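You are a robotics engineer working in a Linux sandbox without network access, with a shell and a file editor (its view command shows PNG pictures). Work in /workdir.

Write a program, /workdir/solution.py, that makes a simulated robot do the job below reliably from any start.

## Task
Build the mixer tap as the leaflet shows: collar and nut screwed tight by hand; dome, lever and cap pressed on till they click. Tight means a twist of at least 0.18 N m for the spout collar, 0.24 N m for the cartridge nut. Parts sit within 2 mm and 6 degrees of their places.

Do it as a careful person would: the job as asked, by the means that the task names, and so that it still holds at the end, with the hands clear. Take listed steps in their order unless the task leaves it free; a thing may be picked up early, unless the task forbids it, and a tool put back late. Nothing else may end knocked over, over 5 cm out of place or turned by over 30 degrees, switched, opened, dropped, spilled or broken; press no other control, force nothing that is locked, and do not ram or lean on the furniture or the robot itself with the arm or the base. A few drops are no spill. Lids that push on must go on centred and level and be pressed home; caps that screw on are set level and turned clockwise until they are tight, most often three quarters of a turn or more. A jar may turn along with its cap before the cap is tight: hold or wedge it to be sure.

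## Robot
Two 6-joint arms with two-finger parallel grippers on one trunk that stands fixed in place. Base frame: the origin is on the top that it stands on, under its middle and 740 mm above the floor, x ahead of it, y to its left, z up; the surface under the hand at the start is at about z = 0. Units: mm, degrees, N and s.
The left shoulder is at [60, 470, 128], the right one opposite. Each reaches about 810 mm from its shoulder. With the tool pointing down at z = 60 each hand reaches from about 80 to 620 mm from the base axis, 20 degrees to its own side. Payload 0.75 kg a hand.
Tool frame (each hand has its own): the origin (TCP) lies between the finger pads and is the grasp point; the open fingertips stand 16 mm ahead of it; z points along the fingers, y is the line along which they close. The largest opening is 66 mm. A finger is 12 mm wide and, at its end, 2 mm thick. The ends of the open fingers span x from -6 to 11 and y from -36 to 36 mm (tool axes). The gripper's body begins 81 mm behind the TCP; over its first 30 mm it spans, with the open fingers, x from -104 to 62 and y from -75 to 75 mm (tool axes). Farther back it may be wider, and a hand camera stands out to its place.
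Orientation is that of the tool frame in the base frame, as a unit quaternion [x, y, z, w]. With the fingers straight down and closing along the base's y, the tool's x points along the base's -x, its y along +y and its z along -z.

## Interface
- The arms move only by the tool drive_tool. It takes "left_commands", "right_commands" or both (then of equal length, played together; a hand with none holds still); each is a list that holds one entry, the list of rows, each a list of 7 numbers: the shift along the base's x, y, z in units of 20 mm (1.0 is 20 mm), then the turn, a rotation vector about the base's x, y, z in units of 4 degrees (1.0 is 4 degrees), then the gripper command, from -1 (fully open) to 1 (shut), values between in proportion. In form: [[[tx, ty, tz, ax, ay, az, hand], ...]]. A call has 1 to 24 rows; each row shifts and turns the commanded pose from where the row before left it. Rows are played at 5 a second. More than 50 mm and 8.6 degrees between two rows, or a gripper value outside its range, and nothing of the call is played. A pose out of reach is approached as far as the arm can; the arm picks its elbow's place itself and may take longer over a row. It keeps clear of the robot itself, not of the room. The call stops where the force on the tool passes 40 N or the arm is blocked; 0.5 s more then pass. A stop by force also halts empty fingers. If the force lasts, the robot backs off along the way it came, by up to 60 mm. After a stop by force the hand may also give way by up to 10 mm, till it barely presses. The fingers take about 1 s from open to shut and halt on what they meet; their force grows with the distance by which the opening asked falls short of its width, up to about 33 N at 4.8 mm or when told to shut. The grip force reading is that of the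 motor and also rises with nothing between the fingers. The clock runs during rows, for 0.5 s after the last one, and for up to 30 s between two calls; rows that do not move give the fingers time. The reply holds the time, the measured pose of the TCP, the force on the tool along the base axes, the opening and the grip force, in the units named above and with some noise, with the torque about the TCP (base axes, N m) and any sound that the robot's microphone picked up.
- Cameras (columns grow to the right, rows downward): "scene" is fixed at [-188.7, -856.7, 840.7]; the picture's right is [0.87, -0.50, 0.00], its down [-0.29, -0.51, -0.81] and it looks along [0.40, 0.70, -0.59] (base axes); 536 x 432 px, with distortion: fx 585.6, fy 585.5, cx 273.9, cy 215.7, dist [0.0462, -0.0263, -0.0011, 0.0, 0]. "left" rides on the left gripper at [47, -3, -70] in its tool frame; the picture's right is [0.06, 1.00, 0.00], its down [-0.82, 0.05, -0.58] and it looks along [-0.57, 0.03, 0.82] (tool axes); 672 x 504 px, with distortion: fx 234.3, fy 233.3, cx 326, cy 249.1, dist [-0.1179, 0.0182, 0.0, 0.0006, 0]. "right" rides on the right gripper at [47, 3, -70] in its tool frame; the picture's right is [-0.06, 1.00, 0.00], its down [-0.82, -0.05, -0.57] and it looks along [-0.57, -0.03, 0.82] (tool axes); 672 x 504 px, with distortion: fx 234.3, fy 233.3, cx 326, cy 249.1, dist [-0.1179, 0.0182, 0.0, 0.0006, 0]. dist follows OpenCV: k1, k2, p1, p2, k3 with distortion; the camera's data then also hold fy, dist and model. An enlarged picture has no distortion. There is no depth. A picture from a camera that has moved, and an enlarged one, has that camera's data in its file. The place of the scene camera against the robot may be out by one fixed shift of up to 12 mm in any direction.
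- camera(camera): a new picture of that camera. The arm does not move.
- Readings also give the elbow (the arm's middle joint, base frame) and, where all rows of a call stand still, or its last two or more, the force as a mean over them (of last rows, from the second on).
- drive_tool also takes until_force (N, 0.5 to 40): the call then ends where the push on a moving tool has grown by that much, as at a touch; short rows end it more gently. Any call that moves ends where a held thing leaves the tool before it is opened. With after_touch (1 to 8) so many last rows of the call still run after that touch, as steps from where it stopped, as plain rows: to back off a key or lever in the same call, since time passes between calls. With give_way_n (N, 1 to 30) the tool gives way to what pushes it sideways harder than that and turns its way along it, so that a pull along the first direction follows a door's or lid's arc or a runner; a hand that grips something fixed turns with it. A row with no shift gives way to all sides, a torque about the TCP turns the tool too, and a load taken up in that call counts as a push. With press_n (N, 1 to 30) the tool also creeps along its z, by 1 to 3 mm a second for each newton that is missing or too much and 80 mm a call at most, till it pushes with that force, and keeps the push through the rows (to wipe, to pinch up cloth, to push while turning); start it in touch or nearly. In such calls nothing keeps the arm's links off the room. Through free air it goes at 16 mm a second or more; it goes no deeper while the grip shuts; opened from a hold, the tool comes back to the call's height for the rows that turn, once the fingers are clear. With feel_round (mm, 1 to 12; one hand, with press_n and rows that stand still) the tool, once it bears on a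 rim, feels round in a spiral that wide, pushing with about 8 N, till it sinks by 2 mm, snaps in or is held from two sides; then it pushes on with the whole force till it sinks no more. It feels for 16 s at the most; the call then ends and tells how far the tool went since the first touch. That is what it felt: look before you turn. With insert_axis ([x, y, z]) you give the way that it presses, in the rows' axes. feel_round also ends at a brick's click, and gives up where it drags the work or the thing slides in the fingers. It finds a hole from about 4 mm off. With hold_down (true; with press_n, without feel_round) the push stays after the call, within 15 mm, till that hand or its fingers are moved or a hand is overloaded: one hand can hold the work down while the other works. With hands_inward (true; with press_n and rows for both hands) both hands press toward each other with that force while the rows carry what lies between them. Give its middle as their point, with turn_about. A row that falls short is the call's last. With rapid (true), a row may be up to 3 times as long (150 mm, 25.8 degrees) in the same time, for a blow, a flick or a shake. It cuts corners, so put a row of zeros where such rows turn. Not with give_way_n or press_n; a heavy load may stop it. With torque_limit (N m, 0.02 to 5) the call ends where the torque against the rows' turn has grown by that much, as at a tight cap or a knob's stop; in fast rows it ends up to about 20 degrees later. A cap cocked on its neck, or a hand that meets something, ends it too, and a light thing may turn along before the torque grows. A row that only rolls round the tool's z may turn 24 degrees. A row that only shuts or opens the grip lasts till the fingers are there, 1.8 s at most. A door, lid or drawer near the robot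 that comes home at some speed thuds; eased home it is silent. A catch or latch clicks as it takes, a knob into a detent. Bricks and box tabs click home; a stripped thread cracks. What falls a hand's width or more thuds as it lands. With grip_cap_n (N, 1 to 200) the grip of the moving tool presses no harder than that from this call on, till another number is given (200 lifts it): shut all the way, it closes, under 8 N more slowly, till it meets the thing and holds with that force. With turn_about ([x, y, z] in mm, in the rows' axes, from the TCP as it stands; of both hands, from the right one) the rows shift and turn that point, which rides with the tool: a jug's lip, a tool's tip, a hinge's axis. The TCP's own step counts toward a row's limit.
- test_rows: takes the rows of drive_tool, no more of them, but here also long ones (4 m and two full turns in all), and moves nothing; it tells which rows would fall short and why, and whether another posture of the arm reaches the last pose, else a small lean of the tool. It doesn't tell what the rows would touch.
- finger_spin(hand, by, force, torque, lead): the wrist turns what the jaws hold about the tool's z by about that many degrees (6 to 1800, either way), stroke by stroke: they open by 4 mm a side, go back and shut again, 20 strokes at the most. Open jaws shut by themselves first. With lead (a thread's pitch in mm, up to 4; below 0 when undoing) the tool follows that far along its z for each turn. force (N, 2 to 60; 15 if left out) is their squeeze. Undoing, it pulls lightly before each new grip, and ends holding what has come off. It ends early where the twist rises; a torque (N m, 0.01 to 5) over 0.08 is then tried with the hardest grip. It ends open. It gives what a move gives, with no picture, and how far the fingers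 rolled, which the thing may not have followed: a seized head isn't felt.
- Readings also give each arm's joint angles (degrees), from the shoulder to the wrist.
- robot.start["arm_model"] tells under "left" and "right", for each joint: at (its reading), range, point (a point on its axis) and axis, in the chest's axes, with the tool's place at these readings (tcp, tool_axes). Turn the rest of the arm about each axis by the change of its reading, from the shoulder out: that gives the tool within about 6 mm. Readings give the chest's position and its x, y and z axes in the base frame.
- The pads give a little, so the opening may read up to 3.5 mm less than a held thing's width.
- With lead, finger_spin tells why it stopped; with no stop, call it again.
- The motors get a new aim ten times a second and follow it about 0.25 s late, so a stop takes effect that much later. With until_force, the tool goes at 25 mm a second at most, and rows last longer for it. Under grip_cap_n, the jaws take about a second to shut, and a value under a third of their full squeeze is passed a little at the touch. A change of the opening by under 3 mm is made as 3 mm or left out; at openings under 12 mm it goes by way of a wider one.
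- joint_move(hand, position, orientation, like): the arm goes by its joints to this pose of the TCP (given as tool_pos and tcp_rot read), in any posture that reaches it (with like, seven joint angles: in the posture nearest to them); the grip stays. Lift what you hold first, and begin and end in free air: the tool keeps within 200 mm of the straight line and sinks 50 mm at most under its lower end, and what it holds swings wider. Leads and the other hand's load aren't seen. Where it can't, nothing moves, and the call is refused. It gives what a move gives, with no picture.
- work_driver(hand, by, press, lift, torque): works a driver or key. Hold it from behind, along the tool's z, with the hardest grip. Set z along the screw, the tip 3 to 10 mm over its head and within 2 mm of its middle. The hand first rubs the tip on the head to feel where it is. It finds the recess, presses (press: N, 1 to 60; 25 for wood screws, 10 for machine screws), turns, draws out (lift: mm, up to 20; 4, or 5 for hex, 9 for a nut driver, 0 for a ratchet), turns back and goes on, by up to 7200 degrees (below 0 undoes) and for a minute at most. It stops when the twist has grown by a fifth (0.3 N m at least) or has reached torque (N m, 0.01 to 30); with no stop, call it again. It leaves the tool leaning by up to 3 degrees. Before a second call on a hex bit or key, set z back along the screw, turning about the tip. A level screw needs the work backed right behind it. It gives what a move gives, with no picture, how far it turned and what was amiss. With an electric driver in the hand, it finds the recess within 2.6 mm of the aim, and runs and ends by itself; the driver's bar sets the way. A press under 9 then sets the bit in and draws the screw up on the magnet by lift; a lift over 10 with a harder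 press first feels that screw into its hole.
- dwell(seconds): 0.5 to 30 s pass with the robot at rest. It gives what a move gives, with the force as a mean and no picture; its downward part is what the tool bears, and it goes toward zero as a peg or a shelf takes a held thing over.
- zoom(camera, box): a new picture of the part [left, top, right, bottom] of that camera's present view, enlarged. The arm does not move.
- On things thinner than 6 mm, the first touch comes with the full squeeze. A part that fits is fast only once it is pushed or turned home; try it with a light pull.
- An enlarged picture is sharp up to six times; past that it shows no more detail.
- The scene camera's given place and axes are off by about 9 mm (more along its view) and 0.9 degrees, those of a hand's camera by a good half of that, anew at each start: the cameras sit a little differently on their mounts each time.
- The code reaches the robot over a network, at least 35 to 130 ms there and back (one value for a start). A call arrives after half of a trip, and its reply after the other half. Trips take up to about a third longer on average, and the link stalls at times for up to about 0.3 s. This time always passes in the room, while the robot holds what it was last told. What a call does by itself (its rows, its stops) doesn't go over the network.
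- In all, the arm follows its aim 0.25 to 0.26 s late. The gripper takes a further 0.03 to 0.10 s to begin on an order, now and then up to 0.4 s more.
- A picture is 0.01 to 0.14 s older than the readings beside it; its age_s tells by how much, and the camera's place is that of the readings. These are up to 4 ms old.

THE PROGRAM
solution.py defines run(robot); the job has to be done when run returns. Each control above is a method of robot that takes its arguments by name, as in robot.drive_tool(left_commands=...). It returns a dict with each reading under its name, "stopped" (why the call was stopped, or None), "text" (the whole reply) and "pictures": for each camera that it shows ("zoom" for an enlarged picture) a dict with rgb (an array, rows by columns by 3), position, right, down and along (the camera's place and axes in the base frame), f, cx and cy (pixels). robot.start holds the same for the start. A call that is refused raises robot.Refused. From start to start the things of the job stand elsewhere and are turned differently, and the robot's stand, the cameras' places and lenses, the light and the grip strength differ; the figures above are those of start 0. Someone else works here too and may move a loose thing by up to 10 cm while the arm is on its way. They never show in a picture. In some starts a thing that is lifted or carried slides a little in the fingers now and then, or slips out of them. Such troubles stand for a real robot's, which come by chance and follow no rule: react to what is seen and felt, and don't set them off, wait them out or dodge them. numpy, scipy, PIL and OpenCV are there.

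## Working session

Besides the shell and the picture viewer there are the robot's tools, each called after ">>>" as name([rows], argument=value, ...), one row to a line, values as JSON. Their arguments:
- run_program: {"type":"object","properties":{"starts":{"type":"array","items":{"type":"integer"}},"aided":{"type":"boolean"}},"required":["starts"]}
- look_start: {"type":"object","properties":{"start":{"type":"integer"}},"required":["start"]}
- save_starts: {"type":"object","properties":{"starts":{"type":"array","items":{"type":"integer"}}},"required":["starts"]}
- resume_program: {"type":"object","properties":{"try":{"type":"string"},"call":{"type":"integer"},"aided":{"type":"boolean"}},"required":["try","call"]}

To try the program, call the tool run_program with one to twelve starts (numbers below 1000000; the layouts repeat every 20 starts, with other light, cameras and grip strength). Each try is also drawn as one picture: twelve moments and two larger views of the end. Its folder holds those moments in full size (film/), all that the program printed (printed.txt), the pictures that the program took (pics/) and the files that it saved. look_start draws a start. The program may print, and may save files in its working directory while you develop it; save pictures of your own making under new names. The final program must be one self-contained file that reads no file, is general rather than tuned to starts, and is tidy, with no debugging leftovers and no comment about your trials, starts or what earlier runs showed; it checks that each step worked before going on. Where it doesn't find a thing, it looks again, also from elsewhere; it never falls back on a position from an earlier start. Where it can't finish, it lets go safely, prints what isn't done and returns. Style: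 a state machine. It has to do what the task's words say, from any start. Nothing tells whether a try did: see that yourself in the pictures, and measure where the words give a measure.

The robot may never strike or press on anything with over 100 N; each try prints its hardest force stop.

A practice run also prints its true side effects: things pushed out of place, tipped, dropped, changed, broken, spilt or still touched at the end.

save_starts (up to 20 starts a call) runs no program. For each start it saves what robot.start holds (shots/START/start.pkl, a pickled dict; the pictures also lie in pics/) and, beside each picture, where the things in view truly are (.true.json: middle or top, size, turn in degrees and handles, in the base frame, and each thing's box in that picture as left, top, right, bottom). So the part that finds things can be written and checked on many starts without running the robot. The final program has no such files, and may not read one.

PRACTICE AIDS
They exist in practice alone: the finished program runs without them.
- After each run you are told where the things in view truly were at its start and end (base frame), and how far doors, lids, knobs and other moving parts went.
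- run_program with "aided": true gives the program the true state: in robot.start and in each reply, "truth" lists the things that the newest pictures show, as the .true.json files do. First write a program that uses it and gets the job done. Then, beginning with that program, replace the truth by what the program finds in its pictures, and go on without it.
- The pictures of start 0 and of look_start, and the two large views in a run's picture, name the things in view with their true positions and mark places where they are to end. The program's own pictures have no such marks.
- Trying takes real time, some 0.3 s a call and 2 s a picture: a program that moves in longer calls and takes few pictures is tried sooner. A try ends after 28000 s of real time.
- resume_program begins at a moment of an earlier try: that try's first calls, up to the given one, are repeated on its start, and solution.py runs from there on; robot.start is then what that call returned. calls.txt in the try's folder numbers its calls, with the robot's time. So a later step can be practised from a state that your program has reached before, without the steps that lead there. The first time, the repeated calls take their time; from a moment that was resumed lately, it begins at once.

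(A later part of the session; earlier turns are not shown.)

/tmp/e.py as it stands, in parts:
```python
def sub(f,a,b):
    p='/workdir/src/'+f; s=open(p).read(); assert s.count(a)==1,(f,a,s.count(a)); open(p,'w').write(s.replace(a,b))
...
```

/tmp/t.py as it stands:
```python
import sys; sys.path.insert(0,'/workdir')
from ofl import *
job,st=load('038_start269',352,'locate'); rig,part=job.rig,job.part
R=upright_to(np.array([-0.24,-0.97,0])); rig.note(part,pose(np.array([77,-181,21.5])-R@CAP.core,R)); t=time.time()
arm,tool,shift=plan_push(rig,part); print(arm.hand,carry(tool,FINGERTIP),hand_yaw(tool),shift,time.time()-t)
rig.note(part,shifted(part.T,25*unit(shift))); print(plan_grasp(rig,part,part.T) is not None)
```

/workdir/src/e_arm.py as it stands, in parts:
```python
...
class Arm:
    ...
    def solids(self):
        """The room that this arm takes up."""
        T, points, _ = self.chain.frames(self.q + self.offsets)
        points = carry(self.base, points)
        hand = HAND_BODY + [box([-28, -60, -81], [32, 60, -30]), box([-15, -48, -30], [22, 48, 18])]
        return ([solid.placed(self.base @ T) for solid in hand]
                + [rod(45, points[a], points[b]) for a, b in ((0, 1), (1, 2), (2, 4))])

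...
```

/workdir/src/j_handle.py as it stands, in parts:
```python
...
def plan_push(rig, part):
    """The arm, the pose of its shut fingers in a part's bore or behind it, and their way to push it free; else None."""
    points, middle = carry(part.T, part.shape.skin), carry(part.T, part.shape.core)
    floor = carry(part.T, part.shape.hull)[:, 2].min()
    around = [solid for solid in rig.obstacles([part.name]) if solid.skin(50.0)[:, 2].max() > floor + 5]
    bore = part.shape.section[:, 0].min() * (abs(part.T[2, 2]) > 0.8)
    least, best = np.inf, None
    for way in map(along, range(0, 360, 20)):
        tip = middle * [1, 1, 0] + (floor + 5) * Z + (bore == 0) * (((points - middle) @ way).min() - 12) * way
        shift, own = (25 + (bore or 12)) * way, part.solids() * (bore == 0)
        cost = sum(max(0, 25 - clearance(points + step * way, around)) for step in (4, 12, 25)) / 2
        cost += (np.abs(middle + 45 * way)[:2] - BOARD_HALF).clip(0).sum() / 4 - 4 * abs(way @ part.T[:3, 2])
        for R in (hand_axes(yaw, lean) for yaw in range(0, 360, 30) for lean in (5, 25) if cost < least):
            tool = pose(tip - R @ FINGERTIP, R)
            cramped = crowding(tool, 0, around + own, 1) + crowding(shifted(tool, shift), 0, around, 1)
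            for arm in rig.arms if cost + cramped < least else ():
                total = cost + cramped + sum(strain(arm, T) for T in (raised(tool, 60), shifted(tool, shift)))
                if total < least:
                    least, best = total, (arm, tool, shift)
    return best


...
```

```bash
cd /workdir; cat src/m_job.py
```

```text
# ---------------------------------------------------------------- the state machine

MOST_STEPS = 80     # for one part


class Job:
    """Each state does one step, checks it, and gives the next state; a setback leads to recover."""

    def __init__(self, robot):
        self.rig = Rig(robot)
        self.part, self.arm = self.rig.parts[0], self.rig.arms[0]
        self.steps = 0
        self.setbacks = 0
        self.searches = 0
        self.entries = 0
        self.snaps = 0
        self.presses = 0
        self.straight = False

    def run(self, state):
        while state is not None:
            say_state(self, state)
            try:
                state = state()
            except Setback as setback:
                print(f"{self.part.name}, {state.__name__}: {setback}")
                say('SETBACK', self.part.name, state.__name__, setback)
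                self.setbacks += 1
                state = self.recover
            self.steps += 1
            if self.steps > MOST_STEPS and state is not None:
                state = self.give_up if self.steps < MOST_STEPS + 4 else None
        missing = [part.name for part in self.rig.parts if not part.done] + ["the spout's direction"] * (not self.straight)
        print("Not done: " + ", ".join(missing) if missing else "The tap is built.")

    def nearest_arm(self, place):
        return min(self.rig.arms, key=lambda arm: size(arm.shoulder - place))

    def sees_hold(self):
        """Makes sure that the part is still in the hand, and tells whether the camera shows where."""
        arm, part = self.arm, self.part
        if not holds(arm, part):
            raise Setback("it has slipped out of the fingers")
        fit = find_in_hand(arm, part)
        if fit.score < GOOD_FIT - 0.06:
            return False
        arm.hold(part, fit.T)
        say_part(self, fit.T)
        return True

    def check_hold(self):
        """The pose of the part in the hand, as seen now."""
        if not self.sees_hold():
            raise Setback("it can't be made out between the fingers")
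        return self.arm.tool @ self.arm.held

    # finding

    def survey(self):
        survey(self.rig)
        return self.scan

    def scan(self):
        """Looks over the whole table, each time from other viewpoints."""
        views = overview(self.rig, (0, 20, -20)[self.searches % 3])
        self.part.fallen |= self.searches > 1
        find_parts(self.rig, views)
        self.searches += 1
        return self.choose

    def choose(self):
        part = next((part for part in self.rig.parts if not part.done), None)
        if part is None:
            return self.review
        if part is not self.part:
            self.part, self.steps, self.setbacks, self.searches, self.entries = part, 0, 0, 1, 0
        if part.T is None:
            raise Setback("it was not found")
        return self.examine

    def examine(self):
        """Looks closely at the part where it is believed to lie."""
        rig, part = self.rig, self.part
        if part.fallen:
            return self.locate
        target = carry(part.T, part.shape.core)
        arm = self.arm = self.nearest_arm(target)
        park(arm.other)
        arm.jaws = OPEN
        arm.travel(viewpoint(arm, target, 170, yaw=(0, 30, -30)[self.setbacks % 3]), rest=4)
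        views = close_views(arm, part, part.T, 14)
        fit = fit_anew(part, views, part.T, rig.tap_solids())
        say('   examined', round(fit.score, 2), fit.count, gap(fit.T, part.T))
        if part.shape is RING:
            collar = next(other for other in rig.parts if other.shape is COLLAR)
            alike = refit(collar, views, fit.T @ pose((RING.high - COLLAR.high) * Z), rig.tap_solids())
            say('   as collar', round(alike.score, 2))
            if alike.score > max(fit.score, GOOD_FIT):
                rig.note(part, None)
                rig.note(collar, alike.T)
                raise Setback("this one is the collar")
        if fit.score < GOOD_FIT:
            rig.note(part, None)
            raise Setback("it is not where it was seen")
        rig.note(part, keyed(fit.T, views[0]) if part.shape is CARTRIDGE else fit.T)
        say_part(self, part.T)
        return self.grasp if fit.score > GOOD_FIT + (0.05 if part.has_bar else 0.08) else self.locate

    def locate(self):
        """Looks from three sides at a place where a fallen or doubtful part may be, and works out how it lies there."""
        rig, part, shape, T = self.rig, self.part, self.part.shape, self.part.T
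        target, looks = carry(T, shape.core), []
        arm = self.arm = self.nearest_arm(target)
        rig.note(part, None)
        with rig.wary_of(drum(shape.reach + 20, -target[2], min(60, shape.reach)).placed(pose(target))):
            park(arm.other)
            arm.jaws = OPEN
            for yaw in (-60, 60, 0):
                arm.travel(viewpoint(arm, target, 170, yaw=yaw), rest=4)
                looks.append([arm.close_up(target + (shape.turned.reach + 25) * SIX_WAYS), arm.picture()])
        found = seek(rig, part, [whole for _, whole in looks], T)
        near = [(score, U) for score, U in found if size(carry(U, shape.core) - target) < 25]
        fit = fit_any_way_up(part, looks, [T] + [U for _, U in near[:7]], rig.tap_solids())
        if fit.score < GOOD_FIT + 0.06 and near and near[0][0] > 0.3:
            guesses = [fit.T] + every_way_up(part, looks, near[0][1], rig.tap_solids())
            fit = fit_any_way_up(part, looks, guesses, rig.tap_solids())
        say('   located', round(fit.score, 2), gap(fit.T, T), [(round(a, 2), carry(U, part.shape.core).round()) for a, U in found[:2]])
        if fit.score < GOOD_FIT + 0.02:
            part.leads[:0] = [U for score, U in found[:1] if score > 0.2 and size(carry(U, shape.core) - target) > 15]
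            raise Setback("it is not here")
        rig.note(part, keyed(fit.T, looks[-1][0]) if part.shape is CARTRIDGE else fit.T)
        part.leads = []
        say_part(self, part.T)
        return self.grasp

    # fetching

    def grasp(self):
        """Takes the part, if possible so that it can go straight on the tap."""
        rig, part = self.rig, self.part
        for part.grip, part.width, part.opening in part.holds:
            plan = plan_grasp(rig, part, part.T) or plan_shift(rig, part)
            if plan is not None:
                break
        else:
            part.failed_grasps.clear()
            if part.fallen and not is_over_tap(part.T):
                return self.push
            part.fallen = True
            raise Setback("no hand can take it as it lies")
        arm, tool = plan
        self.arm, above, up = arm, approach_height(part, part.T, tool), upward(tool)
        part.failed_grasps.append(plan)
        say('   plan', arm.hand, 'yaw', round(hand_yaw(tool)), 'lean', round(between(tool[:3, 2], -Z)), 'pad', carry(inverse(part.T) @ tool, PAD))
        park(arm.other)
        arm.jaws = part.opening
        arm.travel(arm.posture(shifted(tool, above * up)), rest=3)
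        fit = find_near(arm, part, part.T, rig.tap_solids())
        if fit.score < GOOD_FIT - 0.05 or between(fit.T[:3, 2], part.T[:3, 2]) > 10:
            raise Setback("it no longer lies as it did")
        tool = shifted(tool, carry(fit.T, part.grip * Z) - carry(part.T, part.grip * Z))
        rig.note(part, fit.T)
        arm.come_down(tool, PAD, 1.2, drop=above - 5, tries=2, up=up)
        say('   at part', gap(tool, arm.tool), arm.reads('contact_force'))
        if (carry(arm.tool, PAD) - carry(tool, PAD)) @ up > 4:
            raise Setback("the fingers do not get down beside it")
        arm.set_jaws(0)
        if not holds(arm, part):
            raise Setback("the fingers did not close on it")
        arm.hold(part, part.T)
        rig.solids[part.name] = []
        if is_over_tap(part.T):
            self.lift_off()
        else:
            if not part.fallen and tilt(part.T) < 7 and (part.has_bar or part.T[2, 3] > BOARD_TOP + 6):
                holder = drum(part.shape.radius, 0, part.T[2, 3] + part.shape.high)
                rig.solids[part.name + "'s holder"] = [holder.placed(pose(part.T[:3, 3] * [1, 1, 0]))]
            arm.glide(raised(arm.tool, part.lift), 5, rest=3)
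        self.check_hold()
        part.failed_grasps.clear()
        return self.bring

    def push(self):
        """Pushes a part that no hand can take away from its neighbours."""
        rig, part = self.rig, self.part
        plan = plan_push(rig, part)
        if plan is None:
            raise Setback("no hand can get at it")
        arm, tool, shift = plan
        self.arm, above = arm, carry(part.T, part.shape.skin)[:, 2].max() - carry(tool, FINGERTIP)[2] + 12
        park(arm.other)
        arm.jaws = 0.0
        arm.travel(arm.posture(raised(tool, above)), rest=0)
        arm.come_down(tool, FINGERTIP, 2.0, drop=above - 5, tries=1)
        say('   push', shift, gap(arm.tool, tool), arm.force)
        arm.glide(shifted(tool, shift), 3)
        say('   pushed', gap(arm.tool, shifted(tool, shift)), arm.force)
        arm.glide(shifted(tool, shift - 6 * unit(shift) + above * Z), 8)
        rig.note(part, shifted(part.T, 25 * unit(shift)))
        return self.examine

    def bring(self):
        """Brings the part over the tap."""
        arm, part = self.arm, self.part
        cost, turn = setting_turn(arm, part, arm.held)
        say('   setting', round(cost, 1), round(turn))
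        if cost == np.inf or self.entries > 3:
            return self.lay_down
        arm.travel(arm.posture(part.at(part.clear + 14, turn) @ inverse(arm.held)), step=22, rest=3)
        follow_tap(self.rig, arm.picture(), part.solids(arm.tool @ arm.held))
        T = self.check_hold()
        return self.insert if tilt(T) < 6 else self.bring

    def lay_down(self):
        """Lays the part on a free place of the board, turned so that it can be taken better."""
        rig, arm, part = self.rig, self.arm, self.part
        tools = [tool for _, tool in laying_ways(arm, part, arm.held, resting_places(rig, part), 12)]
        as_new = next(one for one in leaflet_parts() if one.name == part.name)
        tools = [tool for tool in tools if arm.route(arm.posture(raised(tool, 22)), 6) is not None]
        if not tools:
            raise Setback("there is no place to lay it down")
        place = next((tool for tool in tools if plan_grasp(rig, as_new, tool @ arm.held) is not None), tools[0]) @ arm.held
        say('   place', place[:3, 3], place[:3, 2], place[:3, 0])
        arm.travel(arm.posture(raised(place, 22) @ inverse(arm.held)), step=22, rest=2)
        self.sees_hold()
        arm.glide(raised(place, 5) @ inverse(arm.held), 3)
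        arm.sink(carry(arm.held, part.grip * Z), carry(place, part.grip * Z) - 0.5 * Z)
        rig.note(part, arm.tool @ arm.held)
        part.fallen, self.entries = True, 0
        arm.let_go(part.opening)
        withdraw(arm)
        return self.examine

    # mounting

    def insert(self):
        """Lowers the part onto the tap. It is aimed a little short, since the hand gives outward when it bears."""
        rig, arm, part = self.rig, self.arm, self.part
        turn, point = setting_turn(arm, part, arm.held)[1], arm.held[:3, 3]
        aim = -(0.6, 1.1, 0.1)[self.entries % 3] * along(bearing(arm, np.zeros(3)))
        self.entries, self.snaps, self.presses = self.entries + 1, rig.snaps, 0
        if not arm.come_down(shifted(part.at(part.entry + 2.5, turn), aim) @ inverse(arm.held), point, 0.7):
            raise Setback("the hand does not settle over the tap")
        say('   hover', (arm.tool @ arm.held)[:3, 3], arm.reads('contact_force'))
        depth, entered = max(part.entry - 6, part.rest - 1.5), max(part.entry - 3.5, part.rest + 1.5)
        arm.sink(point, aim + depth * Z, part.push, entered - depth)
        T = self.check_hold()
        for width in (4, 6) if part.push > 5 else ():
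            if T[2, 3] > entered and tilt(T) < 6:
                arm.feel_round(width)
                T = self.check_hold()
        if T[2, 3] > entered or tilt(T) > 8:
            raise Setback("it has caught at the rim")
        depth = part.seat if part.shape is CARTRIDGE and abs(wrap(turn - part.turn)) < 1 else part.rest
        if T[2, 3] > depth + 1:
            arm.sink(carry(arm.held, part.grip * Z), (depth + part.grip - 1.5) * Z, max(5, part.push), 4)
        T = arm.tool @ arm.held
        say('   down', T[:3, 3], round(tilt(T), 1), arm.reads('contact_force'))
        if T[2, 3] > part.rest + 2.5 or not holds(arm, part):
            raise Setback("it does not go down")
        part.mounted, part.wound = True, 0.0
        rig.note(part, part.at(part.rest, heading(T[:3, 0])))
        part.grip, part.width, part.opening = part.holds[0]
        arm.let_go(part.opening)
        return self.fasten if part.twist or part.tip_gap else self.inspect

    def fasten(self):
        return self.screw if self.part.twist else self.press if self.part.tip_gap else self.key

    def winder(self):
        """The nearer hand, opened round the part."""
        arm = self.nearest_arm(np.zeros(3))
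        if arm is not self.arm:
            withdraw(self.arm)
        self.arm = arm
        winder = Winder(arm, self.part)
        winder.reach()
        return winder

    def screw(self):
        self.winder().screw()
        self.part.fastened = True
        self.arm.set_jaws(self.part.opening)
        return self.inspect

    def key(self):
        self.winder().key()
        self.arm.set_jaws(self.part.opening)
        return self.inspect

    def press(self):
        """Presses the part home. One that has clicked on the way in, or won't click, gets a firm push all the same."""
        withdraw(self.arm)
        if self.arm is not self.nearest_arm(np.zeros(3)):
            park(self.arm)
            self.arm = self.arm.other
        press_home(self.arm, self.part, 32 if self.rig.snaps > self.snaps else 42)
        self.presses += 1
        self.part.fastened = self.rig.snaps > self.snaps or self.presses > 1
        return self.inspect

    def inspect(self):
        """Backs away and sees how the part sits: in its place, still to be fastened, askew, or not on the tap."""
        rig, arm, part = self.rig, self.arm, self.part
        withdraw(arm)
        if arm.jaws < OPEN:
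            arm.set_jaws(OPEN)
        follow_tap(rig, arm.picture())
        fit = find_on_tap(arm, part, [part.seat] if part.fastened else [part.seat, min(part.rest, part.seat + 4)])
        if fit.score < GOOD_FIT + 0.05:
            arm.travel(viewpoint(arm, part.rest * Z, 190, 40, (0, 30, -30)[self.setbacks % 3]), rest=4)
            follow_tap(rig, arm.picture())
            fit = find_on_tap(arm, part, np.arange(part.seat, part.clear + 5, 4))
        say_part(self, fit.T)
        height, play = fit.T[2, 3], 3.5 if part.shape in (RING, SPOUT) else 1.8
        part.mounted = fit.score > GOOD_FIT and height < part.rest + 3.5 and tilt(fit.T) < 7
        part.done = part.mounted and height < part.seat + play and (part.fastened or not (part.twist or part.tip_gap))
        if part.done:
            rig.note(part, part.at(part.seat))
            return self.choose
        if part.mounted and (part.twist or part.tip_gap or part.shape is CARTRIDGE):
            rig.note(part, part.at(height, heading(fit.T[:3, 0])))
            return self.fasten
        part.mounted = part.fastened = False
        rig.note(part, fit.T if fit.score > GOOD_FIT else None)
        raise Setback("it does not sit on the tap as it should")

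    def review(self):
        """Sees whether the spout still points to the front, and swings it there if not."""
        rig = self.rig
        spout = next(part for part in rig.parts if part.shape is SPOUT)
        arm = self.arm = self.nearest_arm(np.zeros(3))
        park(arm.other)
        arm.travel(viewpoint(arm, carry(spout.T, BAR_GRIP / 2), 230, 30, (0, 30, -30)[self.setbacks % 3]), rest=4)
        view = arm.picture()
        follow_tap(rig, view)
        screens = [solid for solid in rig.tap_solids() if solid not in rig.solids[spout.name]]
        fits = (Fit(SPOUT, [view], spout.at(spout.seat, turn), (0.7, 0.7, 0.7, 1, 1, 2), screens)
                for turn in (0, 5, -5, 10, -10, 15, -15, 20, -20))
        fit = max(fits, key=lambda one: one.score)
        say('   review', round(fit.score, 2), fit.count, gap(fit.T, spout.at(spout.seat, 0)), truth(rig, 'tap spout'), truth(rig, 'tap body'))
        if fit.score < GOOD_FIT - 0.1:
            raise Setback("the spout can't be made out")
        rig.note(spout, spout.at(spout.seat, heading(fit.T[:3, 0])))
        self.straight = abs(heading(fit.T[:3, 0])) < 3
        if self.straight:
            return self.finish
        straighten(arm, spout)
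        return self.review

    # ending, and going on after a setback

    def lift_off(self):
        """Raises the part in the hand clear of the tap, if it is over it."""
        T = self.arm.tool @ self.arm.held
        rise = self.part.clear + 14 - T[2, 3]
        if is_over_tap(T) and rise > 6:
            self.arm.glide(shifted(self.arm.tool, rise * Z - T[:3, 3] * [1, 1, 0]), 4)

    def recover(self):
        """Gets the hand free, and goes back to the step that has to be done again."""
        rig, arm, part = self.rig, self.arm, self.part
        if "board" not in rig.solids:
            return self.survey
        if arm.held is not None and holds(arm, part):
            self.lift_off()
            return self.bring if self.sees_hold() else self.lay_down
        if arm.held is not None:
            T = arm.tool @ arm.held
            part.fallen, part.mounted = True, is_over_tap(T)
            rig.note(part, T if clearance(carry(T, part.shape.skin), rig.obstacles([part.name])) < 25 else None)
        arm.let_go(max(arm.jaws, part.opening))
        withdraw(arm)
        if part.done:
            return self.choose
        if part.mounted:
            return self.inspect
        if part.T is None:
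            rig.note(part, part.next_lead())
        return self.scan if part.T is None else self.examine

    def give_up(self):
        """Puts down what is in the hand, on a free place or else where it is, and takes the hands away."""
        arm = self.arm
        if arm.held is not None and holds(arm, self.part):
            try:
                self.lift_off()
                self.lay_down()
            except Setback:
                arm.sink(PAD, carry(arm.tool, PAD) * [1, 1, 0])
        arm.let_go(OPEN)
        withdraw(arm)
        return self.finish() if "board" in self.rig.solids else None

    def finish(self):
        for arm in sorted(self.rig.arms, key=is_parked):
            park(arm)
        return None


def run(robot):
    job = Job(robot)
    job.run(job.survey)
```

```bash
cd /workdir; export OMP_NUM_THREADS=1 OPENBLAS_NUM_THREADS=1; cat ed.py - > /tmp/e.py <<'E'
sub('src/j_handle.py', "part.solids() * (bore == 0)", "[] if bore else part.solids()")
E
python /tmp/e.py; ./build.sh exp/drag.py; python /tmp/t.py; grep -n "\] \* \|) \* (" src/*.py | grep -v "\* Z\|\[1, 1" | head -20
```

```text
src/b_slab.py:45:            weight = np.clip(((colour - outer) / (inner - outer + 1e-6) - 0.3) / 0.4, 0, 1) * (radius < 12)
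src/b_slab.py:87:        weights = np.array([self._open_to(view) * (view.eye[2] - SLAB_TOP) ** 2
src/b_slab.py:109:                    seen.append(grid[i, j] + np.r_[peak, 0] * self.CELL)
src/d_room.py:101:        x, y = np.moveaxis(eye[:2] + rays[..., :2] * (z - eye[2]) / np.maximum(rays[..., 2:], 0.16), -1, 0)
src/e_arm.py:210:        steps, aim = [np.zeros(6)] * wait, self.aim
src/e_arm.py:214:            steps, aim = steps + [step / pieces] * pieces, moved(aim, step)
src/e_arm.py:215:        self.play(steps + [np.zeros(6)] * rest)
src/e_arm.py:220:        self.play([step] * rows + [np.zeros(6)] * rest)
src/e_arm.py:328:                self.nudge(miss - (1 - share) * (miss @ up * up + max(0, miss @ side) * side))
src/e_arm.py:348:        self.rig.call("drive_tool", **{self.hand + "_commands": [[[0, 0, 0, 0, 0, 0, 1]] * 2]},
src/g_shape.py:70:        shown = ~self.contains(points[:, None] + rays[:, None] * np.geomspace(0.4, 90, 44)[:, None]).any(1)
src/g_shape.py:90:        samples = points[:, None] + unit(view.eye - points)[:, None] * np.geomspace(2, 120, 24)[:, None]
src/g_shape.py:102:    line = points[:, None] + normals[:, None] * (offsets[0] + step * np.arange(-extra, len(offsets) + extra))[:, None]
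src/g_shape.py:103:    colours = sum(view.read(view.tones, view.pixels(line + runs[:, None] * s)) for s in (-0.8, -0.27, 0.27, 0.8)) / 4
src/g_shape.py:105:    sharp = np.maximum(np.linalg.norm(fine, axis=-1) - np.linalg.norm(broad, axis=-1), 0)[:, extra:-extra] * pixel / step
src/g_shape.py:130:        squares = (self.slopes[:, :, None] * self.slopes[:, None]).reshape(-1, 36)
src/i_search.py:22:    samples = points[..., None, :] + (eye - points)[..., None, :] * np.linspace(0.0, 0.9, 22)[:, None]
src/i_search.py:44:    hidden = CARTRIDGE.contains(shoulder[..., None, :] + rays[..., None, :] * np.linspace(1, 60, 40)[:, None]).any(-1)
src/i_search.py:106:        worth = np.sqrt(np.abs(down[..., 0] * across[..., 1] - down[..., 1] * across[..., 0]))
src/i_search.py:107:        worth *= unit(view.eye - rough)[..., 2] * view.shows(pixels)Traceback (most recent call last):
  File "/tmp/e.py", line 5, in <module>
    sub('src/j_handle.py', "part.solids() * (bore == 0)", "[] if bore else part.solids()")
    ~~~^^^^^^^^^^^^^^^^^^^^^^^^^^^^^^^^^^^^^^^^^^^^^^^^^^^^^^^^^^^^^^^^^^^^^^^^^^^^^^^^^^^
  File "/tmp/e.py", line 2, in sub
    p='/workdir/src/'+f; s=open(p).read(); assert s.count(a)==1,(f,a,s.count(a)); open(p,'w').write(s.replace(a,b))
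                           ~~~~^^^
FileNotFoundError: [Errno 2] No such file or directory: '/workdir/src/src/j_handle.py'
Traceback (most recent call last):
  File "/tmp/t.py", line 5, in <module>
    arm,tool,shift=plan_push(rig,part); print(arm.hand,carry(tool,FINGERTIP),hand_yaw(tool),shift,time.time()-t)
                   ~~~~~~~~~^^^^^^^^^^
  File "/workdir/src/j_handle.py", line 178, in plan_push
    shift, own = (25 + (bore or 12)) * way, part.solids() * (bore == 0)
                                            ~~~~~~~~~~~~~~^~~~~~~~~~~~~
TypeError: can't multiply sequence by non-int of type 'numpy.bool'
```

```bash
cd /workdir; cat src/j_handle.py; cat src/z_dev.py
```

```text
# ---------------------------------------------------------------- choosing grasps and viewpoints

SETTING_LEANS = range(15, 56, 5)
ANY_LEANS = range(-130, 131, 10)
FINGERTIP = np.array([8.0, 0.0, 17.0])
PAD_GRIP = 0.09     # N m about the jaws' line that the pads bear before a part pivots


def is_over_tap(T):
    return size(T[:2, 3]) < 15


def hand_yaw(T):
    return wrap(heading(T[:3, 1]) - 90)


def grasp_pose(T, height, yaw, lean):
    """The tool's pose that holds a part's round wall at a height, with the fingers leaning from its axis."""
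    R = upright_to(T[:3, 2]) @ hand_axes(yaw, lean)
    return pose(carry(T, height * Z) - R @ PAD, R)


def upward(tool):
    """The steepest way that open fingers can take without sweeping over what lies between them."""
    return unit(Z - tool[2, 1] * tool[:3, 1])


def approach_height(part, T, tool):
    """How far above a grasp the fingers are clear of the part's body."""
    return ((carry(T, part.shape.hull) - carry(tool, PAD)) @ upward(tool)).max() + 18


def strain(arm, T):
    """How awkward a pose of the tool is; infinite if the arm can't take it."""
    q = arm.posture(T)
    if q is None:
        return np.inf
    return size([q[3] / 60, max(0, 50 - q[4]) / 20, max(0, q[4] - 95) / 20, q[5] / 90, max(0, arm.stretch(q) - 540) / 30]) ** 2


def crowding(T, opening, solids, least):
    """The cost of the hand's being near things; infinite if it is nearer than least."""
    room = clearance(carry(T, hand_points(opening)), solids)
    return (max(0, least + 5 - room) / 4) ** 2 if room > least else np.inf


def grasps(rig, part, T, leans):
    """The ways to take a part that lies at T, as cost, arm and tool's pose, the cheapest first."""
    beneath = ["board", "table"] + ["slab"] * bool(T[2, 3] > SLAB_TOP - 5)
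    around = rig.obstacles([part.name] + beneath)
    ground, own = [solid for name in beneath for solid in rig.solids[name]], part.solids(T)
    rises = [rise for rise in (0, 1.7, 3.4, 5.1, 6.8) if part.grip + rise * T[2, 2] < part.shape.high + 3]
    found = []
    for lean in leans:
        for yaw in heading(T[:3, 2]) + np.arange(0, 360, 5 if part.overhang else 15):
            tool = grasp_pose(T, part.grip, yaw, lean)
            pivoting = (part.overhang * np.cross(T[:3, 0], Z) @ tool[:3, 1] / PAD_GRIP) ** 2
            if pivoting > 1 or tool[2, 2] > -0.5:
                continue
            points = carry(tool, hand_points(part.opening))
            rise = next((rise for rise in rises if clearance(points + rise * Z, ground) > 1.5), None)
            if rise is None:
                continue
            tool = raised(tool, rise)
            above = approach_height(part, T, tool)
            path = [shifted(tool, share * above * upward(tool)) for share in (0, 0.3, 0.6, 1)]
            cost = (between(tool[:3, 2], -Z) / 35) ** 2 + (between(tool[:3, 1], Z) - 90) ** 2 / 400 + rise / 4 + 4 * pivoting
            cost += max(crowding(step, part.opening, around + own, 1) for step in path)
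            if cost < np.inf and not is_over_tap(T):
                cost += min(6, max(crowding(raised(tool, up), 0, rig.tap_solids(), 8) for up in (70, 130)))
            for arm in rig.arms if cost < np.inf else ():
                failures = sum(by is arm and np.abs(gap(tool, failed)).max() < 22 for by, failed in part.failed_grasps)
                if failures < 2 and strain(arm, raised(path[-1], max(0, part.lift - above) + 15)) < np.inf:
                    found.append((cost + strain(arm, tool) + 8 * failures, arm, tool))
    return sorted((one for one in found if one[0] < np.inf), key=lambda one: one[0])


def setting_turn(arm, part, held):
    """The cost and the best angle for setting on the tap a part that is held so in the tool."""
    rig = arm.rig
    solids = (rig.solids["slab"] + rig.solids["leaflet"] + [drum(min(18, part.width / 2 - 6), SLAB_TOP, COLUMN_TOP)]
              + [solid for other in rig.parts if other.mounted for solid in other.solids()[1:]])
    inward = bearing(arm, np.zeros(3)) - hand_yaw(inverse(held))
    turns = [] if part.has_bar else list(inward + np.arange(-45, 46, 15))
    options = []
    for turn in turns + [part.turn] * (part.turn is not None):
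        tools = [part.at(height, turn) @ inverse(held) for height in (part.clear + 22, part.seat)]
        cost = sum(strain(arm, tool) + crowding(tool, part.width, solids, 0.5) for tool in tools) / 2
        amiss = 0 if part.turn is None else abs(wrap(turn - part.turn))
        options.append((cost + (amiss > 1) + amiss / 120, turn))
    return min(options)


def plan_grasp(rig, part, T):
    """The arm and the tool's pose to take a part with, so that it can go straight on the tap; else None."""
    least, best = np.inf, None
    for cost, arm, tool in grasps(rig, part, T, SETTING_LEANS):
        held = inverse(tool) @ T
        if cost < least - 0.5:
            bar_hidden = part.shape is LEVER and held[0, 0] > -0.3
            cost += setting_turn(arm, part, held)[0] + 5 * bar_hidden
        if cost < least - 0.5:
            cost += sum(min(2, setting_turn(arm, part, turned(held, sag * Y, PAD))[0] / 8) for sag in (-6, -3, 6))
        if cost < least - 0.5:
            least, best = cost, (arm, tool)
    return best


def unhandiness(rig, part, T, solids):
    """The cost of the plainest grasp that takes a part from T straight to the tap."""
    costs, lying = [20.0], tilt(T) > 45
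    for arm in rig.arms:
        if lying and part.has_bar and T[2, 1] * arm.shoulder[1] < 0:
            continue
        yaw = heading(T[:3, 2]) if lying else bearing(arm, T[:3, 3] * (not part.has_bar)) + heading(T[:3, 0]) * part.has_bar
        tool = grasp_pose(T, part.grip, yaw, 48 if lying else 28)
        cost = strain(arm, tool)
        costs.append(cost if cost == np.inf else cost + crowding(tool, part.opening, solids, 5))
    return min(costs)


def resting_places(rig, part):
    """Free places on the board for a part, upright or on its side, with their costs and the handiest first."""
    solids, places = rig.obstacles([part.name, "board", "table"]), []
    for up in [Y] + [-Y] * part.has_bar + [Z] * (part.shape is not SPOUT):
        for spot in level_grid(-120, 120, -360, 360, BOARD_TOP, 40).reshape(-1, 3):
            for yaw in range(0, 360, 30) if clearance(spot + 10 * Z, solids) > 25 else ():
                place = pose(spot, rot(yaw * Z) @ upright_to(up).T)
                place = raised(place, BOARD_TOP - carry(place, part.shape.skin)[:, 2].min())
                points = carry(place, part.shape.skin)
                room = min(clearance(points, solids), 15 + (BOARD_HALF - np.abs(points[:, :2])).min())
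                if room > 20:
                    places.append((unhandiness(rig, part, place, solids) + 100 / room, place))
    return sorted(places, key=lambda one: one[0])


def laying_ways(arm, part, held, places, most):
    """The cheapest ways to set down at one of these places a part that is held so, as cost and tool's pose."""
    solids, ways = arm.rig.obstacles([part.name]), []
    if not part.has_bar:
        held = held @ pose(R=rot((heading(-held[2]) - 90) * Z))
    for cost, place in places:
        tool = place @ inverse(held)
        if len(ways) == most and cost > ways[-1][0]:
            break
        cost += strain(arm, tool) if tool[2, 2] < -0.5 else np.inf
        if cost < np.inf:
            fall = np.clip(BOARD_TOP + 2 - carry(tool, hand_points(part.opening))[:, 2].min(), 0, 10)
            tool, cost = raised(tool, fall), cost + fall / 2
            cost += crowding(tool, part.opening, solids, 1) + crowding(raised(tool, 30), part.opening, solids, 14)
        if cost < np.inf and all(strain(arm, turned(raised(tool, 40), way * Z, place[:3, 3])) < np.inf for way in (-8, 8)):
            ways = sorted(ways + [(cost, tool)], key=lambda one: one[0])[:most]
    return ways


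def plan_shift(rig, part):
    """The arm and the tool's pose to take a part with, so that it can be laid down more handily; else None."""
    places, least, best = resting_places(rig, part), np.inf, None
    for cost, arm, tool in grasps(rig, part, part.T, ANY_LEANS)[:30]:
        worthwhile = [one for one in places if one[0] < least - cost - 0.5]
        for further, _ in laying_ways(arm, part, inverse(tool) @ part.T, worthwhile, 1):
            if cost + further < least:
                least, best = cost + further, (arm, tool)
    return best


def plan_push(rig, part):
    """The arm, the pose of its shut fingers in a part's bore or behind it, and their way to push it free; else None."""
    points, middle = carry(part.T, part.shape.skin), carry(part.T, part.shape.core)
    floor = carry(part.T, part.shape.hull)[:, 2].min()
    around = [solid for solid in rig.obstacles([part.name]) if solid.skin(50.0)[:, 2].max() > floor + 5]
    bore = part.shape.section[:, 0].min() * (abs(part.T[2, 2]) > 0.8)
    least, best = np.inf, None
    for way in map(along, range(0, 360, 20)):
        tip = middle * [1, 1, 0] + (floor + 5) * Z + (bore == 0) * (((points - middle) @ way).min() - 12) * way
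        shift, own = (25 + (bore or 12)) * way, part.solids() * (bore == 0)
        cost = sum(max(0, 25 - clearance(points + step * way, around)) for step in (4, 12, 25)) / 2
        cost += (np.abs(middle + 45 * way)[:2] - BOARD_HALF).clip(0).sum() / 4 - 4 * abs(way @ part.T[:3, 2])
        for R in (hand_axes(yaw, lean) for yaw in range(0, 360, 30) for lean in (5, 25) if cost < least):
            tool = pose(tip - R @ FINGERTIP, R)
            cramped = crowding(tool, 0, around + own, 1) + crowding(shifted(tool, shift), 0, around, 1)
            for arm in rig.arms if cost + cramped < least else ():
                total = cost + cramped + sum(strain(arm, T) for T in (raised(tool, 60), shifted(tool, shift)))
                if total < least:
                    least, best = total, (arm, tool, shift)
    return best


def viewpoint(arm, target, distance, lean=20, yaw=0):
    """A posture from which this hand's camera has the target in clear view; None if there is none."""
    solids, options = arm.rig.obstacles() + arm.other.solids(), []
    for leaning in (10, 20, 30, 40, 50):
        for aside in (0, -30, 30, -60, 60):
            for farther in (0, 50, 100):
                T = arm.facing(target, distance + farther, bearing(arm, target) + aside, leaning)
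                q = arm.posture(T)
                if q is not None and clearance(arm.outline(q), solids) > 20:
                    hidden = not unhidden((T @ arm.mount)[:3, 3], target, [s for s in solids if s.distance(target) > 8])
                    options.append((strain(arm, T) / 3 + abs(leaning - lean) / 15 + abs(aside - yaw) / 30
                                    + farther / 40 + 5 * hidden, q))
                    break
    return next((q for _, q in sorted(options, key=lambda option: option[0])[:6] if arm.route(q) is not None), None)


# ---------------------------------------------------------------- looking closely at a part

GOOD_FIT = 0.42


def close_views(arm, part, T, margin):
    """An enlarged picture of a part's body, and a whole one if it has a bar."""
    frame = (carry(T, part.shape.turned.skin)[::3, None] + margin * SIX_WAYS).reshape(-1, 3)
    return [arm.close_up(frame)] + ([arm.picture()] if part.has_bar else [])


def refit(part, views, T, screens=()):
    """The fit of a part that should be very near T."""
    shape = part.shape if part.has_bar else part.shape.turned
    return Fit(shape, views, T, (1.5, 1.5, 1.5, 3, 3, 2 if part.has_bar else 0.01), screens)


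def fit_anew(part, views, T, screens):
    """The fit of a part that is only roughly at T."""
    fit = pinpoint(part.shape, views[:1], T, screens)
    if part.has_bar:
        return Fit(part.shape, views, swung(part.shape, fit.T, views[1:])[1], (0.7, 0.7, 0.7, 1.5, 1.5, 3), screens)
    return fit


def fit_from_sides(part, looks, T, screens):
    """The fit of a part that is roughly at T to looks from several sides, each an enlarged and a whole picture.

    It gives the pose as the last look has it, and the mean of the looks' scores.
    """
    closes, wholes = zip(*looks)
    T = Fit(part.shape.turned, closes, T, (2.5, 2.5, 2.5, 7, 7, 0.01), screens).T
    if part.has_bar:
        T = swung(part.shape, T, wholes)[1]
    fits = [refit(part, look[:1 + part.has_bar], T, screens) for look in looks]
    say('    sides', carry(T, part.shape.core).round(), round(tilt(T)), [(round(fit.score, 2), fit.count) for fit in fits])
    fits[-1].score = sum(fit.score * fit.count for fit in fits) / (sum(fit.count for fit in fits) + 30)
    return fits[-1]


def fit_any_way_up(part, looks, guesses, screens):
    """The best fit to looks from several sides, from these rough poses or the best of them turned over."""
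    best = max((fit_from_sides(part, looks, guess, screens) for guess in guesses), key=lambda fit: fit.score)
    if part.is_symmetric:
        return best
    return max(best, fit_from_sides(part, looks, part.shape.flipped(best.T), screens), key=lambda fit: fit.score)


def every_way_up(part, looks, T, screens):
    """The few poses, of all with the part's middle where T has it, that agree best with looks from several sides."""
    closes, middle = [close for close, _ in looks], carry(T, part.shape.core)
    poses = [pose(middle - R @ part.shape.core, R) for R in map(upright_to, directions(28, 90 if part.is_symmetric else 180))]
    fits = [Fit(part.shape.turned, closes, guess, (2, 2, 2, 9, 9, 0.01), screens) for guess in poses]
    return [fit.T for fit in sorted(fits, key=lambda fit: -fit.score)[:3]]


def find_on_tap(arm, part, heights):
    """The best fit of a part on the tap's axis, tried at these heights, from new pictures."""
    rig = arm.rig
    screens = [solid for solid in rig.tap_solids() if solid not in rig.solids[part.name]]
    views = close_views(arm, part, part.at(np.mean(heights)), 10 + np.ptp(heights) / 2)
    turn = heading(part.T[:3, 0]) if part.shape is CARTRIDGE else None
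    fit = max((refit(part, views, part.at(height, turn), screens) for height in heights), key=lambda one: one.score)
    if part.shape is CARTRIDGE:
        fit.T = keyed(fit.T, views[0], 0.22)
    say('   on tap', part.name, round(fit.score, 2), fit.count, gap(fit.T, part.at(part.seat)))
    return fit


def find_near(arm, part, T, screens):
    """The fit of a part that should be at T, from new pictures; it is sought more widely if it isn't."""
    views = close_views(arm, part, T, 12)
    fit = refit(part, views, T, screens)
    say('   refit', part.name, round(fit.score, 2), fit.count, gap(fit.T, T))
    for other in (refit(part, views, fit.T @ pose(R=rot(turn * Z)), screens) for turn in (-8, 8) if part.has_bar):
        fit = other if other.score > fit.score + 0.04 else fit
    if fit.score < GOOD_FIT + 0.05:
        fit = max(fit, fit_anew(part, views, T, screens), key=lambda one: one.score)
        say('   anew', round(fit.score, 2), fit.count, gap(fit.T, T))
    if part.shape is CARTRIDGE:
        fit.T = keyed(fit.T, views[0])
    return fit


def find_in_hand(arm, part):
    """The fit of the part that a hand holds; it is sought all along the pads, in case it has slid."""
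    tool, screens = arm.tool, arm.rig.tap_solids()
    fit = find_near(arm, part, tool @ arm.held, screens)
    if fit.score > GOOD_FIT + 0.04:
        return fit
    views = close_views(arm, part, tool @ arm.held, 30)[:1]
    slid = [shifted(turned(arm.held, pivot * Y, PAD), [x, 0, z])
            for x in (-14, -7, 0, 7, 14) for z in (-7, 0, 7, 14, 21) for pivot in (0, -20, 20)]
    fits = [Fit(part.shape.turned, views, tool @ held, (2.5, 2.5, 2.5, 7, 7, 0.01), screens)
            for held in slid if part.shape.solids[0].distance(carry(inverse(held), PAD)) < 4]
    other = find_near(arm, part, max(fits + [fit], key=lambda one: one.score * one.count / (one.count + 20)).T, screens)
    say('   slid?', len(fits), round(other.score, 2), gap(other.T, tool @ arm.held))
    return other if other.score > fit.score + 0.05 else fit


# ================================================================ development only
import pickle, time, traceback, os, collections
np.set_printoptions(precision=2, suppress=True, linewidth=170)
LOG = open('log.txt', 'w')
def say(*a):
    print(*a, file=LOG, flush=True)
class Rec:
    def __init__(s, robot):
        s._r = robot; s.start = robot.start; s.Refused = robot.Refused; s.log = [('start', {}, s._lite(robot.start))]; s.n0 = 0
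    def _lite(s, r):
        r = dict(r); r['pictures'] = {k: {a: b for a, b in p.items() if a != 'rgb'} for k, p in r.get('pictures', {}).items()}; return r
    def __getattr__(s, n):
        def f(**kw):
            r = getattr(s._r, n)(**kw); s.log.append((n, kw, s._lite(r)))
            t = [l for l in r['text'].split('\n') if l and not l.startswith(('left', 'right', 'chest', 'time_s', 'taken', 'truth'))]
            if t and n not in ('camera', 'zoom'): say('   #', s.n0 + len(s.log) - 1, n, ' | '.join(t)[:300])
            return r
        return f
VIEWS = {}
_old_view = Arm._view
def _new_view(self, picture):
    v = _old_view(self, picture); VIEWS[len(self.rig.robot.log) - 1] = dict(T=v.T, q=v.q, hand=self.hand, tool=v.T @ inverse(self.mount), opening=float(self.reads('opening')), held=self.held, white=self.white); return v
Arm._view = _new_view
NAMES = {'lower slide ring': 'slide ring', 'upper slide ring': 'slide ring', 'spout': 'tap spout', 'collar': 'spout collar', 'cartridge': 'tap cartridge', 'nut': 'cartridge nut', 'dome': 'dome cover', 'lever': 'tap lever', 'cap': 'lever cap'}
def truth(rig, name):
    for n, kw, r in rig.robot.log[::-1]:
        t = [t for t in r.get('truth') or [] if t['name'] == name]
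        if t: return t
def say_part(job, T):
    rig, p = job.rig, job.part; ts, b = truth(rig, NAMES[p.name]), truth(rig, 'tap body'); x = ''
    if ts and b:
        R = rot((b[0]['yaw'] + 90) * Z); c = carry(T, p.shape.middle - {'cartridge': 2.35}.get(p.name, 0) * Z); f = lambda t: R.T @ (np.array(t['centre']) - [*b[0]['centre'][:2], 0]) - c
        t = min(ts, key=lambda t: size(f(t))); x = f"truth d {f(t).round(1)} tilt {t['tilt']} yaw {wrap(t['yaw'] - b[0]['yaw'] - 90 * (p.name == 'cartridge'))}"
    say('   part', T[:3, 3], 'tilt', round(tilt(T), 1), 'yaw', round(heading(T[:3, 0]), 1), x, 'open', job.arm.reads('opening'))
def lag(arm):
    return arm.chain.joints(arm.aim, arm.q) - arm.q
T0 = time.time(); RESUME = None; STOP = lambda job, state: False
def say_state(job, state):
    rig = job.rig; n = rig.robot.n0 + len(rig.robot.log) - 1
    say('STATE', state.__name__, job.part.name, job.arm.hand, 'call', n, 't', rig.reading['time_s'], 'real', round(time.time() - T0))
    if state.__name__ not in ('choose', 'fasten', 'survey'): checkpoint(job, state, n)
    if STOP(job, state): raise KeyboardInterrupt
def checkpoint(job, state, n):
    rig = job.rig
    if not os.path.exists('ck_start.pkl'): pickle.dump((rig.start, rig.slab.image, rig.slab.known), open('ck_start.pkl', 'wb'))
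    CK[n, state.__name__] = pickle.dumps(dict(solids={k: [(s.T, s.half, s.is_round) for s in v] for k, v in rig.solids.items()}, snaps=rig.snaps,
             arms=[{k: v for k, v in a.__dict__.items() if k not in ('rig', 'chain')} for a in rig.arms],
             parts=[{k: v for k, v in p.__dict__.items() if k in ('T', 'mounted', 'done', 'fastened', 'wound', 'fallen', 'leads')} for p in rig.parts], reading=rig.robot._lite(rig.reading),
             job={k: v for k, v in job.__dict__.items() if k not in ('rig', 'arm', 'part', 'ruled_out') and not callable(v)}, arm=rig.arms.index(job.arm), part=rig.parts.index(job.part)))
    pickle.dump(CK, open('ck.pkl', 'wb'))
CK = {}
def restore(robot, run, n, name=None):
    cks = pickle.load(open(f'/workdir/runs/{run}/ck.pkl', 'rb')); key = [k for k in cks if k[0] == n and name in (None, k[1])][0]; d = pickle.loads(cks[key])
    now = robot.start; robot.start, *slab = pickle.load(open(f'/workdir/runs/{run}/ck_start.pkl', 'rb')); job = Job(robot); rig = job.rig; robot.n0 = n
    rig.reading = now if 'left_tool_pos' in now else d['reading']; rig.snaps = d['snaps']
    rig.slab.image, rig.slab.known = slab; rig.solids = {k: [Solid(*s) for s in v] for k, v in d['solids'].items()}
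    for a, s in zip(rig.arms, d['arms']): a.__dict__.update(s)
    for p, s in zip(rig.parts, d['parts']): p.__dict__.update(s)
    job.__dict__.update(d['job']); job.arm, job.part = rig.arms[d['arm']], rig.parts[d['part']]
    return job, getattr(job, key[1])
def main(job, state): job.run(state)
def run(robot):
    robot = Rec(robot)
    if RESUME: job, state = restore(robot, *RESUME)
    else: job = Job(robot); state = job.survey
    try: main(job, state)
    except KeyboardInterrupt: pass
    except Exception: print(traceback.format_exc()[-400:]); say(traceback.format_exc())
    finally:
        pickle.dump(robot.log, open('log.pkl', 'wb')); pickle.dump(dict(views=VIEWS), open('state.pkl', 'wb')); say('real', round(time.time() - T0), 'cpu', round(time.process_time()))
```

```bash
cd /workdir; export OMP_NUM_THREADS=1 OPENBLAS_NUM_THREADS=1; cat ed.py - > /tmp/e.py <<'E'
sub('j_handle.py', "part.solids() * (bore == 0)", "[] if bore else part.solids()")
E
python /tmp/e.py; ./build.sh exp/drag.py; python /tmp/t.py
```

```text
right [  94.69 -166.16   17.02] 120.0 [-28.34 -23.78   0.  ] 0.6409652233123779
True
```

>>> run_program(starts=[325,328,337], aided=true)

```text
start 325: the program ran to its end; ended at 554 s after 243 calls; force stops 0; side effects: none; picture: runs/042_start325/film.png
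truly, at the start (base frame, mm): slide ring middle [470.0, 205.0, 27.0], turned 180.0 degrees; tap spout middle [416.0, 105.0, 52.0], turned -90.0 degrees; slide ring middle [380.0, 205.0, 27.0], turned 180.0 degrees; tap cartridge middle [596.0, -263.0, 17.0], turned 91.0 degrees; spout collar middle [170.0, 71.0, 7.0], turned -57.0 degrees; cartridge nut middle [510.0, -129.0, 23.0], turned -177.0 degrees; dome cover middle [399.0, -193.0, 22.0], turned -83.0 degrees; tap lever middle [447.0, -325.0, 32.0], turned -90.0 degrees; lever cap middle [330.0, -315.0, 26.0], turned -90.0 degrees; tap body middle [370.0, -65.0, 87.0], turned -90.0 degrees; tap parts board middle [370.0, -65.0, 31.0], turned -90.0 degrees; mixer tap leaflet middle [694.0, 30.0, 133.0], turned -96.0 degrees
truly, at the end (base frame, mm): slide ring middle [470.0, 205.0, 27.0], turned 180.0 degrees; tap spout middle [416.0, 105.0, 52.0], turned -90.0 degrees; slide ring middle [380.0, 205.0, 27.0], turned 180.0 degrees; tap cartridge middle [589.0, -236.0, 17.0], turned 97.0 degrees; spout collar middle [161.0, 146.0, 7.0], turned -58.0 degrees; cartridge nut middle [515.0, -96.0, 23.0], turned -169.0 degrees; dome cover middle [399.0, -193.0, 22.0], turned -83.0 degrees; tap lever middle [427.0, -269.0, 23.0], turned -48.0 degrees; lever cap middle [249.0, -412.0, 20.0], turned 150.0 degrees; tap body middle [370.0, -65.0, 87.0], turned -90.0 degrees; tap parts board middle [370.0, -65.0, 31.0], turned -90.0 degrees; orange t-shirt middle [672.0, -484.0, 44.0], its own corners (two of the hem, then the upper outer ends) [[680.0, -577.0, 3.0], [654.0, -473.0, 2.0], [801.0, -564.0, 12.0], [613.0, -552.0, 1.0]], the middle of its top edge [704.0, -373.0, 5.0], 12% lying open

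start 328: the program ran to its end; ended at 551 s after 241 calls; force stops 0; side effects: none; picture: runs/042_start328/film.png
truly, at the start (base frame, mm): slide ring middle [470.0, 255.0, 27.0], turned 180.0 degrees; tap spout middle [416.0, 155.0, 52.0], turned -90.0 degrees; slide ring middle [380.0, 255.0, 27.0], turned 180.0 degrees; tap cartridge middle [551.0, 23.0, 17.0], turned 5.0 degrees; spout collar middle [187.0, 201.0, 13.0], turned 60.0 degrees; cartridge nut middle [383.0, -160.0, 23.0], turned 69.0 degrees; dome cover middle [524.0, -124.0, 22.0], turned -78.0 degrees; tap lever middle [447.0, -275.0, 32.0], turned -90.0 degrees; lever cap middle [330.0, -265.0, 26.0], turned -90.0 degrees; tap body middle [370.0, -15.0, 87.0], turned -90.0 degrees; tap parts board middle [370.0, -15.0, 31.0], turned -90.0 degrees; mixer tap leaflet middle [690.0, -15.0, 133.0], turned -90.0 degrees
truly, at the end (base frame, mm): slide ring middle [470.0, 255.0, 27.0], turned 180.0 degrees; tap spout middle [416.0, 155.0, 52.0], turned -90.0 degrees; slide ring middle [380.0, 255.0, 27.0], turned 180.0 degrees; tap cartridge middle [554.0, -10.0, 17.0], turned 1.0 degrees; spout collar middle [161.0, 199.0, 7.0], turned 56.0 degrees; cartridge nut middle [421.0, -157.0, 23.0], turned 66.0 degrees; dome cover middle [524.0, -124.0, 22.0], turned -78.0 degrees; tap lever middle [409.0, -285.0, 23.0], turned -179.0 degrees; lever cap middle [265.0, -344.0, 20.0], turned -112.0 degrees; tap body middle [370.0, -15.0, 87.0], turned -90.0 degrees; tap parts board middle [370.0, -15.0, 31.0], turned -90.0 degrees; orange t-shirt middle [672.0, -434.0, 44.0], its own corners (two of the hem, then the upper outer ends) [[680.0, -527.0, 3.0], [654.0,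 -423.0, 2.0], [801.0, -514.0, 12.0], [613.0, -502.0, 1.0]], the middle of its top edge [704.0, -323.0, 5.0], 12% lying open

start 337: the program ran to its end; ended at 420 s after 187 calls; force stops 0; side effects: none; picture: runs/042_start337/film.png
truly, at the start (base frame, mm): slide ring middle [470.0, 205.0, 27.0], turned 180.0 degrees; tap spout middle [416.0, 105.0, 52.0], turned -90.0 degrees; slide ring middle [380.0, 205.0, 27.0], turned 180.0 degrees; tap cartridge middle [619.0, -202.0, 18.0], turned 85.0 degrees; spout collar middle [186.0, 125.0, 13.0], turned -111.0 degrees; cartridge nut middle [413.0, -270.0, 23.0], turned 174.0 degrees; dome cover middle [508.0, -120.0, 22.0], turned -14.0 degrees; tap lever middle [447.0, -325.0, 32.0], turned -90.0 degrees; lever cap middle [330.0, -315.0, 26.0], turned -90.0 degrees; tap body middle [370.0, -65.0, 87.0], turned -90.0 degrees; tap parts board middle [370.0, -65.0, 31.0], turned -90.0 degrees; mixer tap leaflet middle [683.0, 50.0, 133.0], turned -85.0 degrees
truly, at the end (base frame, mm): slide ring middle [470.0, 205.0, 27.0], turned 180.0 degrees; tap spout middle [416.0, 105.0, 52.0], turned -90.0 degrees; slide ring middle [380.0, 205.0, 27.0], turned 180.0 degrees; tap cartridge middle [625.0, -225.0, 17.0], turned 101.0 degrees; spout collar middle [160.0, 124.0, 7.0], turned -114.0 degrees; cartridge nut middle [449.0, -257.0, 23.0], turned 175.0 degrees; dome cover middle [508.0, -120.0, 22.0], turned -14.0 degrees; tap lever middle [330.0, -385.0, 23.0], turned -91.0 degrees; lever cap middle [241.0, -303.0, 19.0], turned -34.0 degrees; tap body middle [370.0, -65.0, 87.0], turned -90.0 degrees; tap parts board middle [370.0, -65.0, 31.0], turned -90.0 degrees; orange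 t-shirt middle [672.0, -484.0, 44.0], its own corners (two of the hem, then the upper outer ends) [[680.0, -577.0, 3.0], [654.0, -473.0, 2.0], [801.0, -564.0, 12.0], [613.0, -552.0, 1.0]], the middle of its top edge [704.0, -373.0, 5.0], 12% lying open
```

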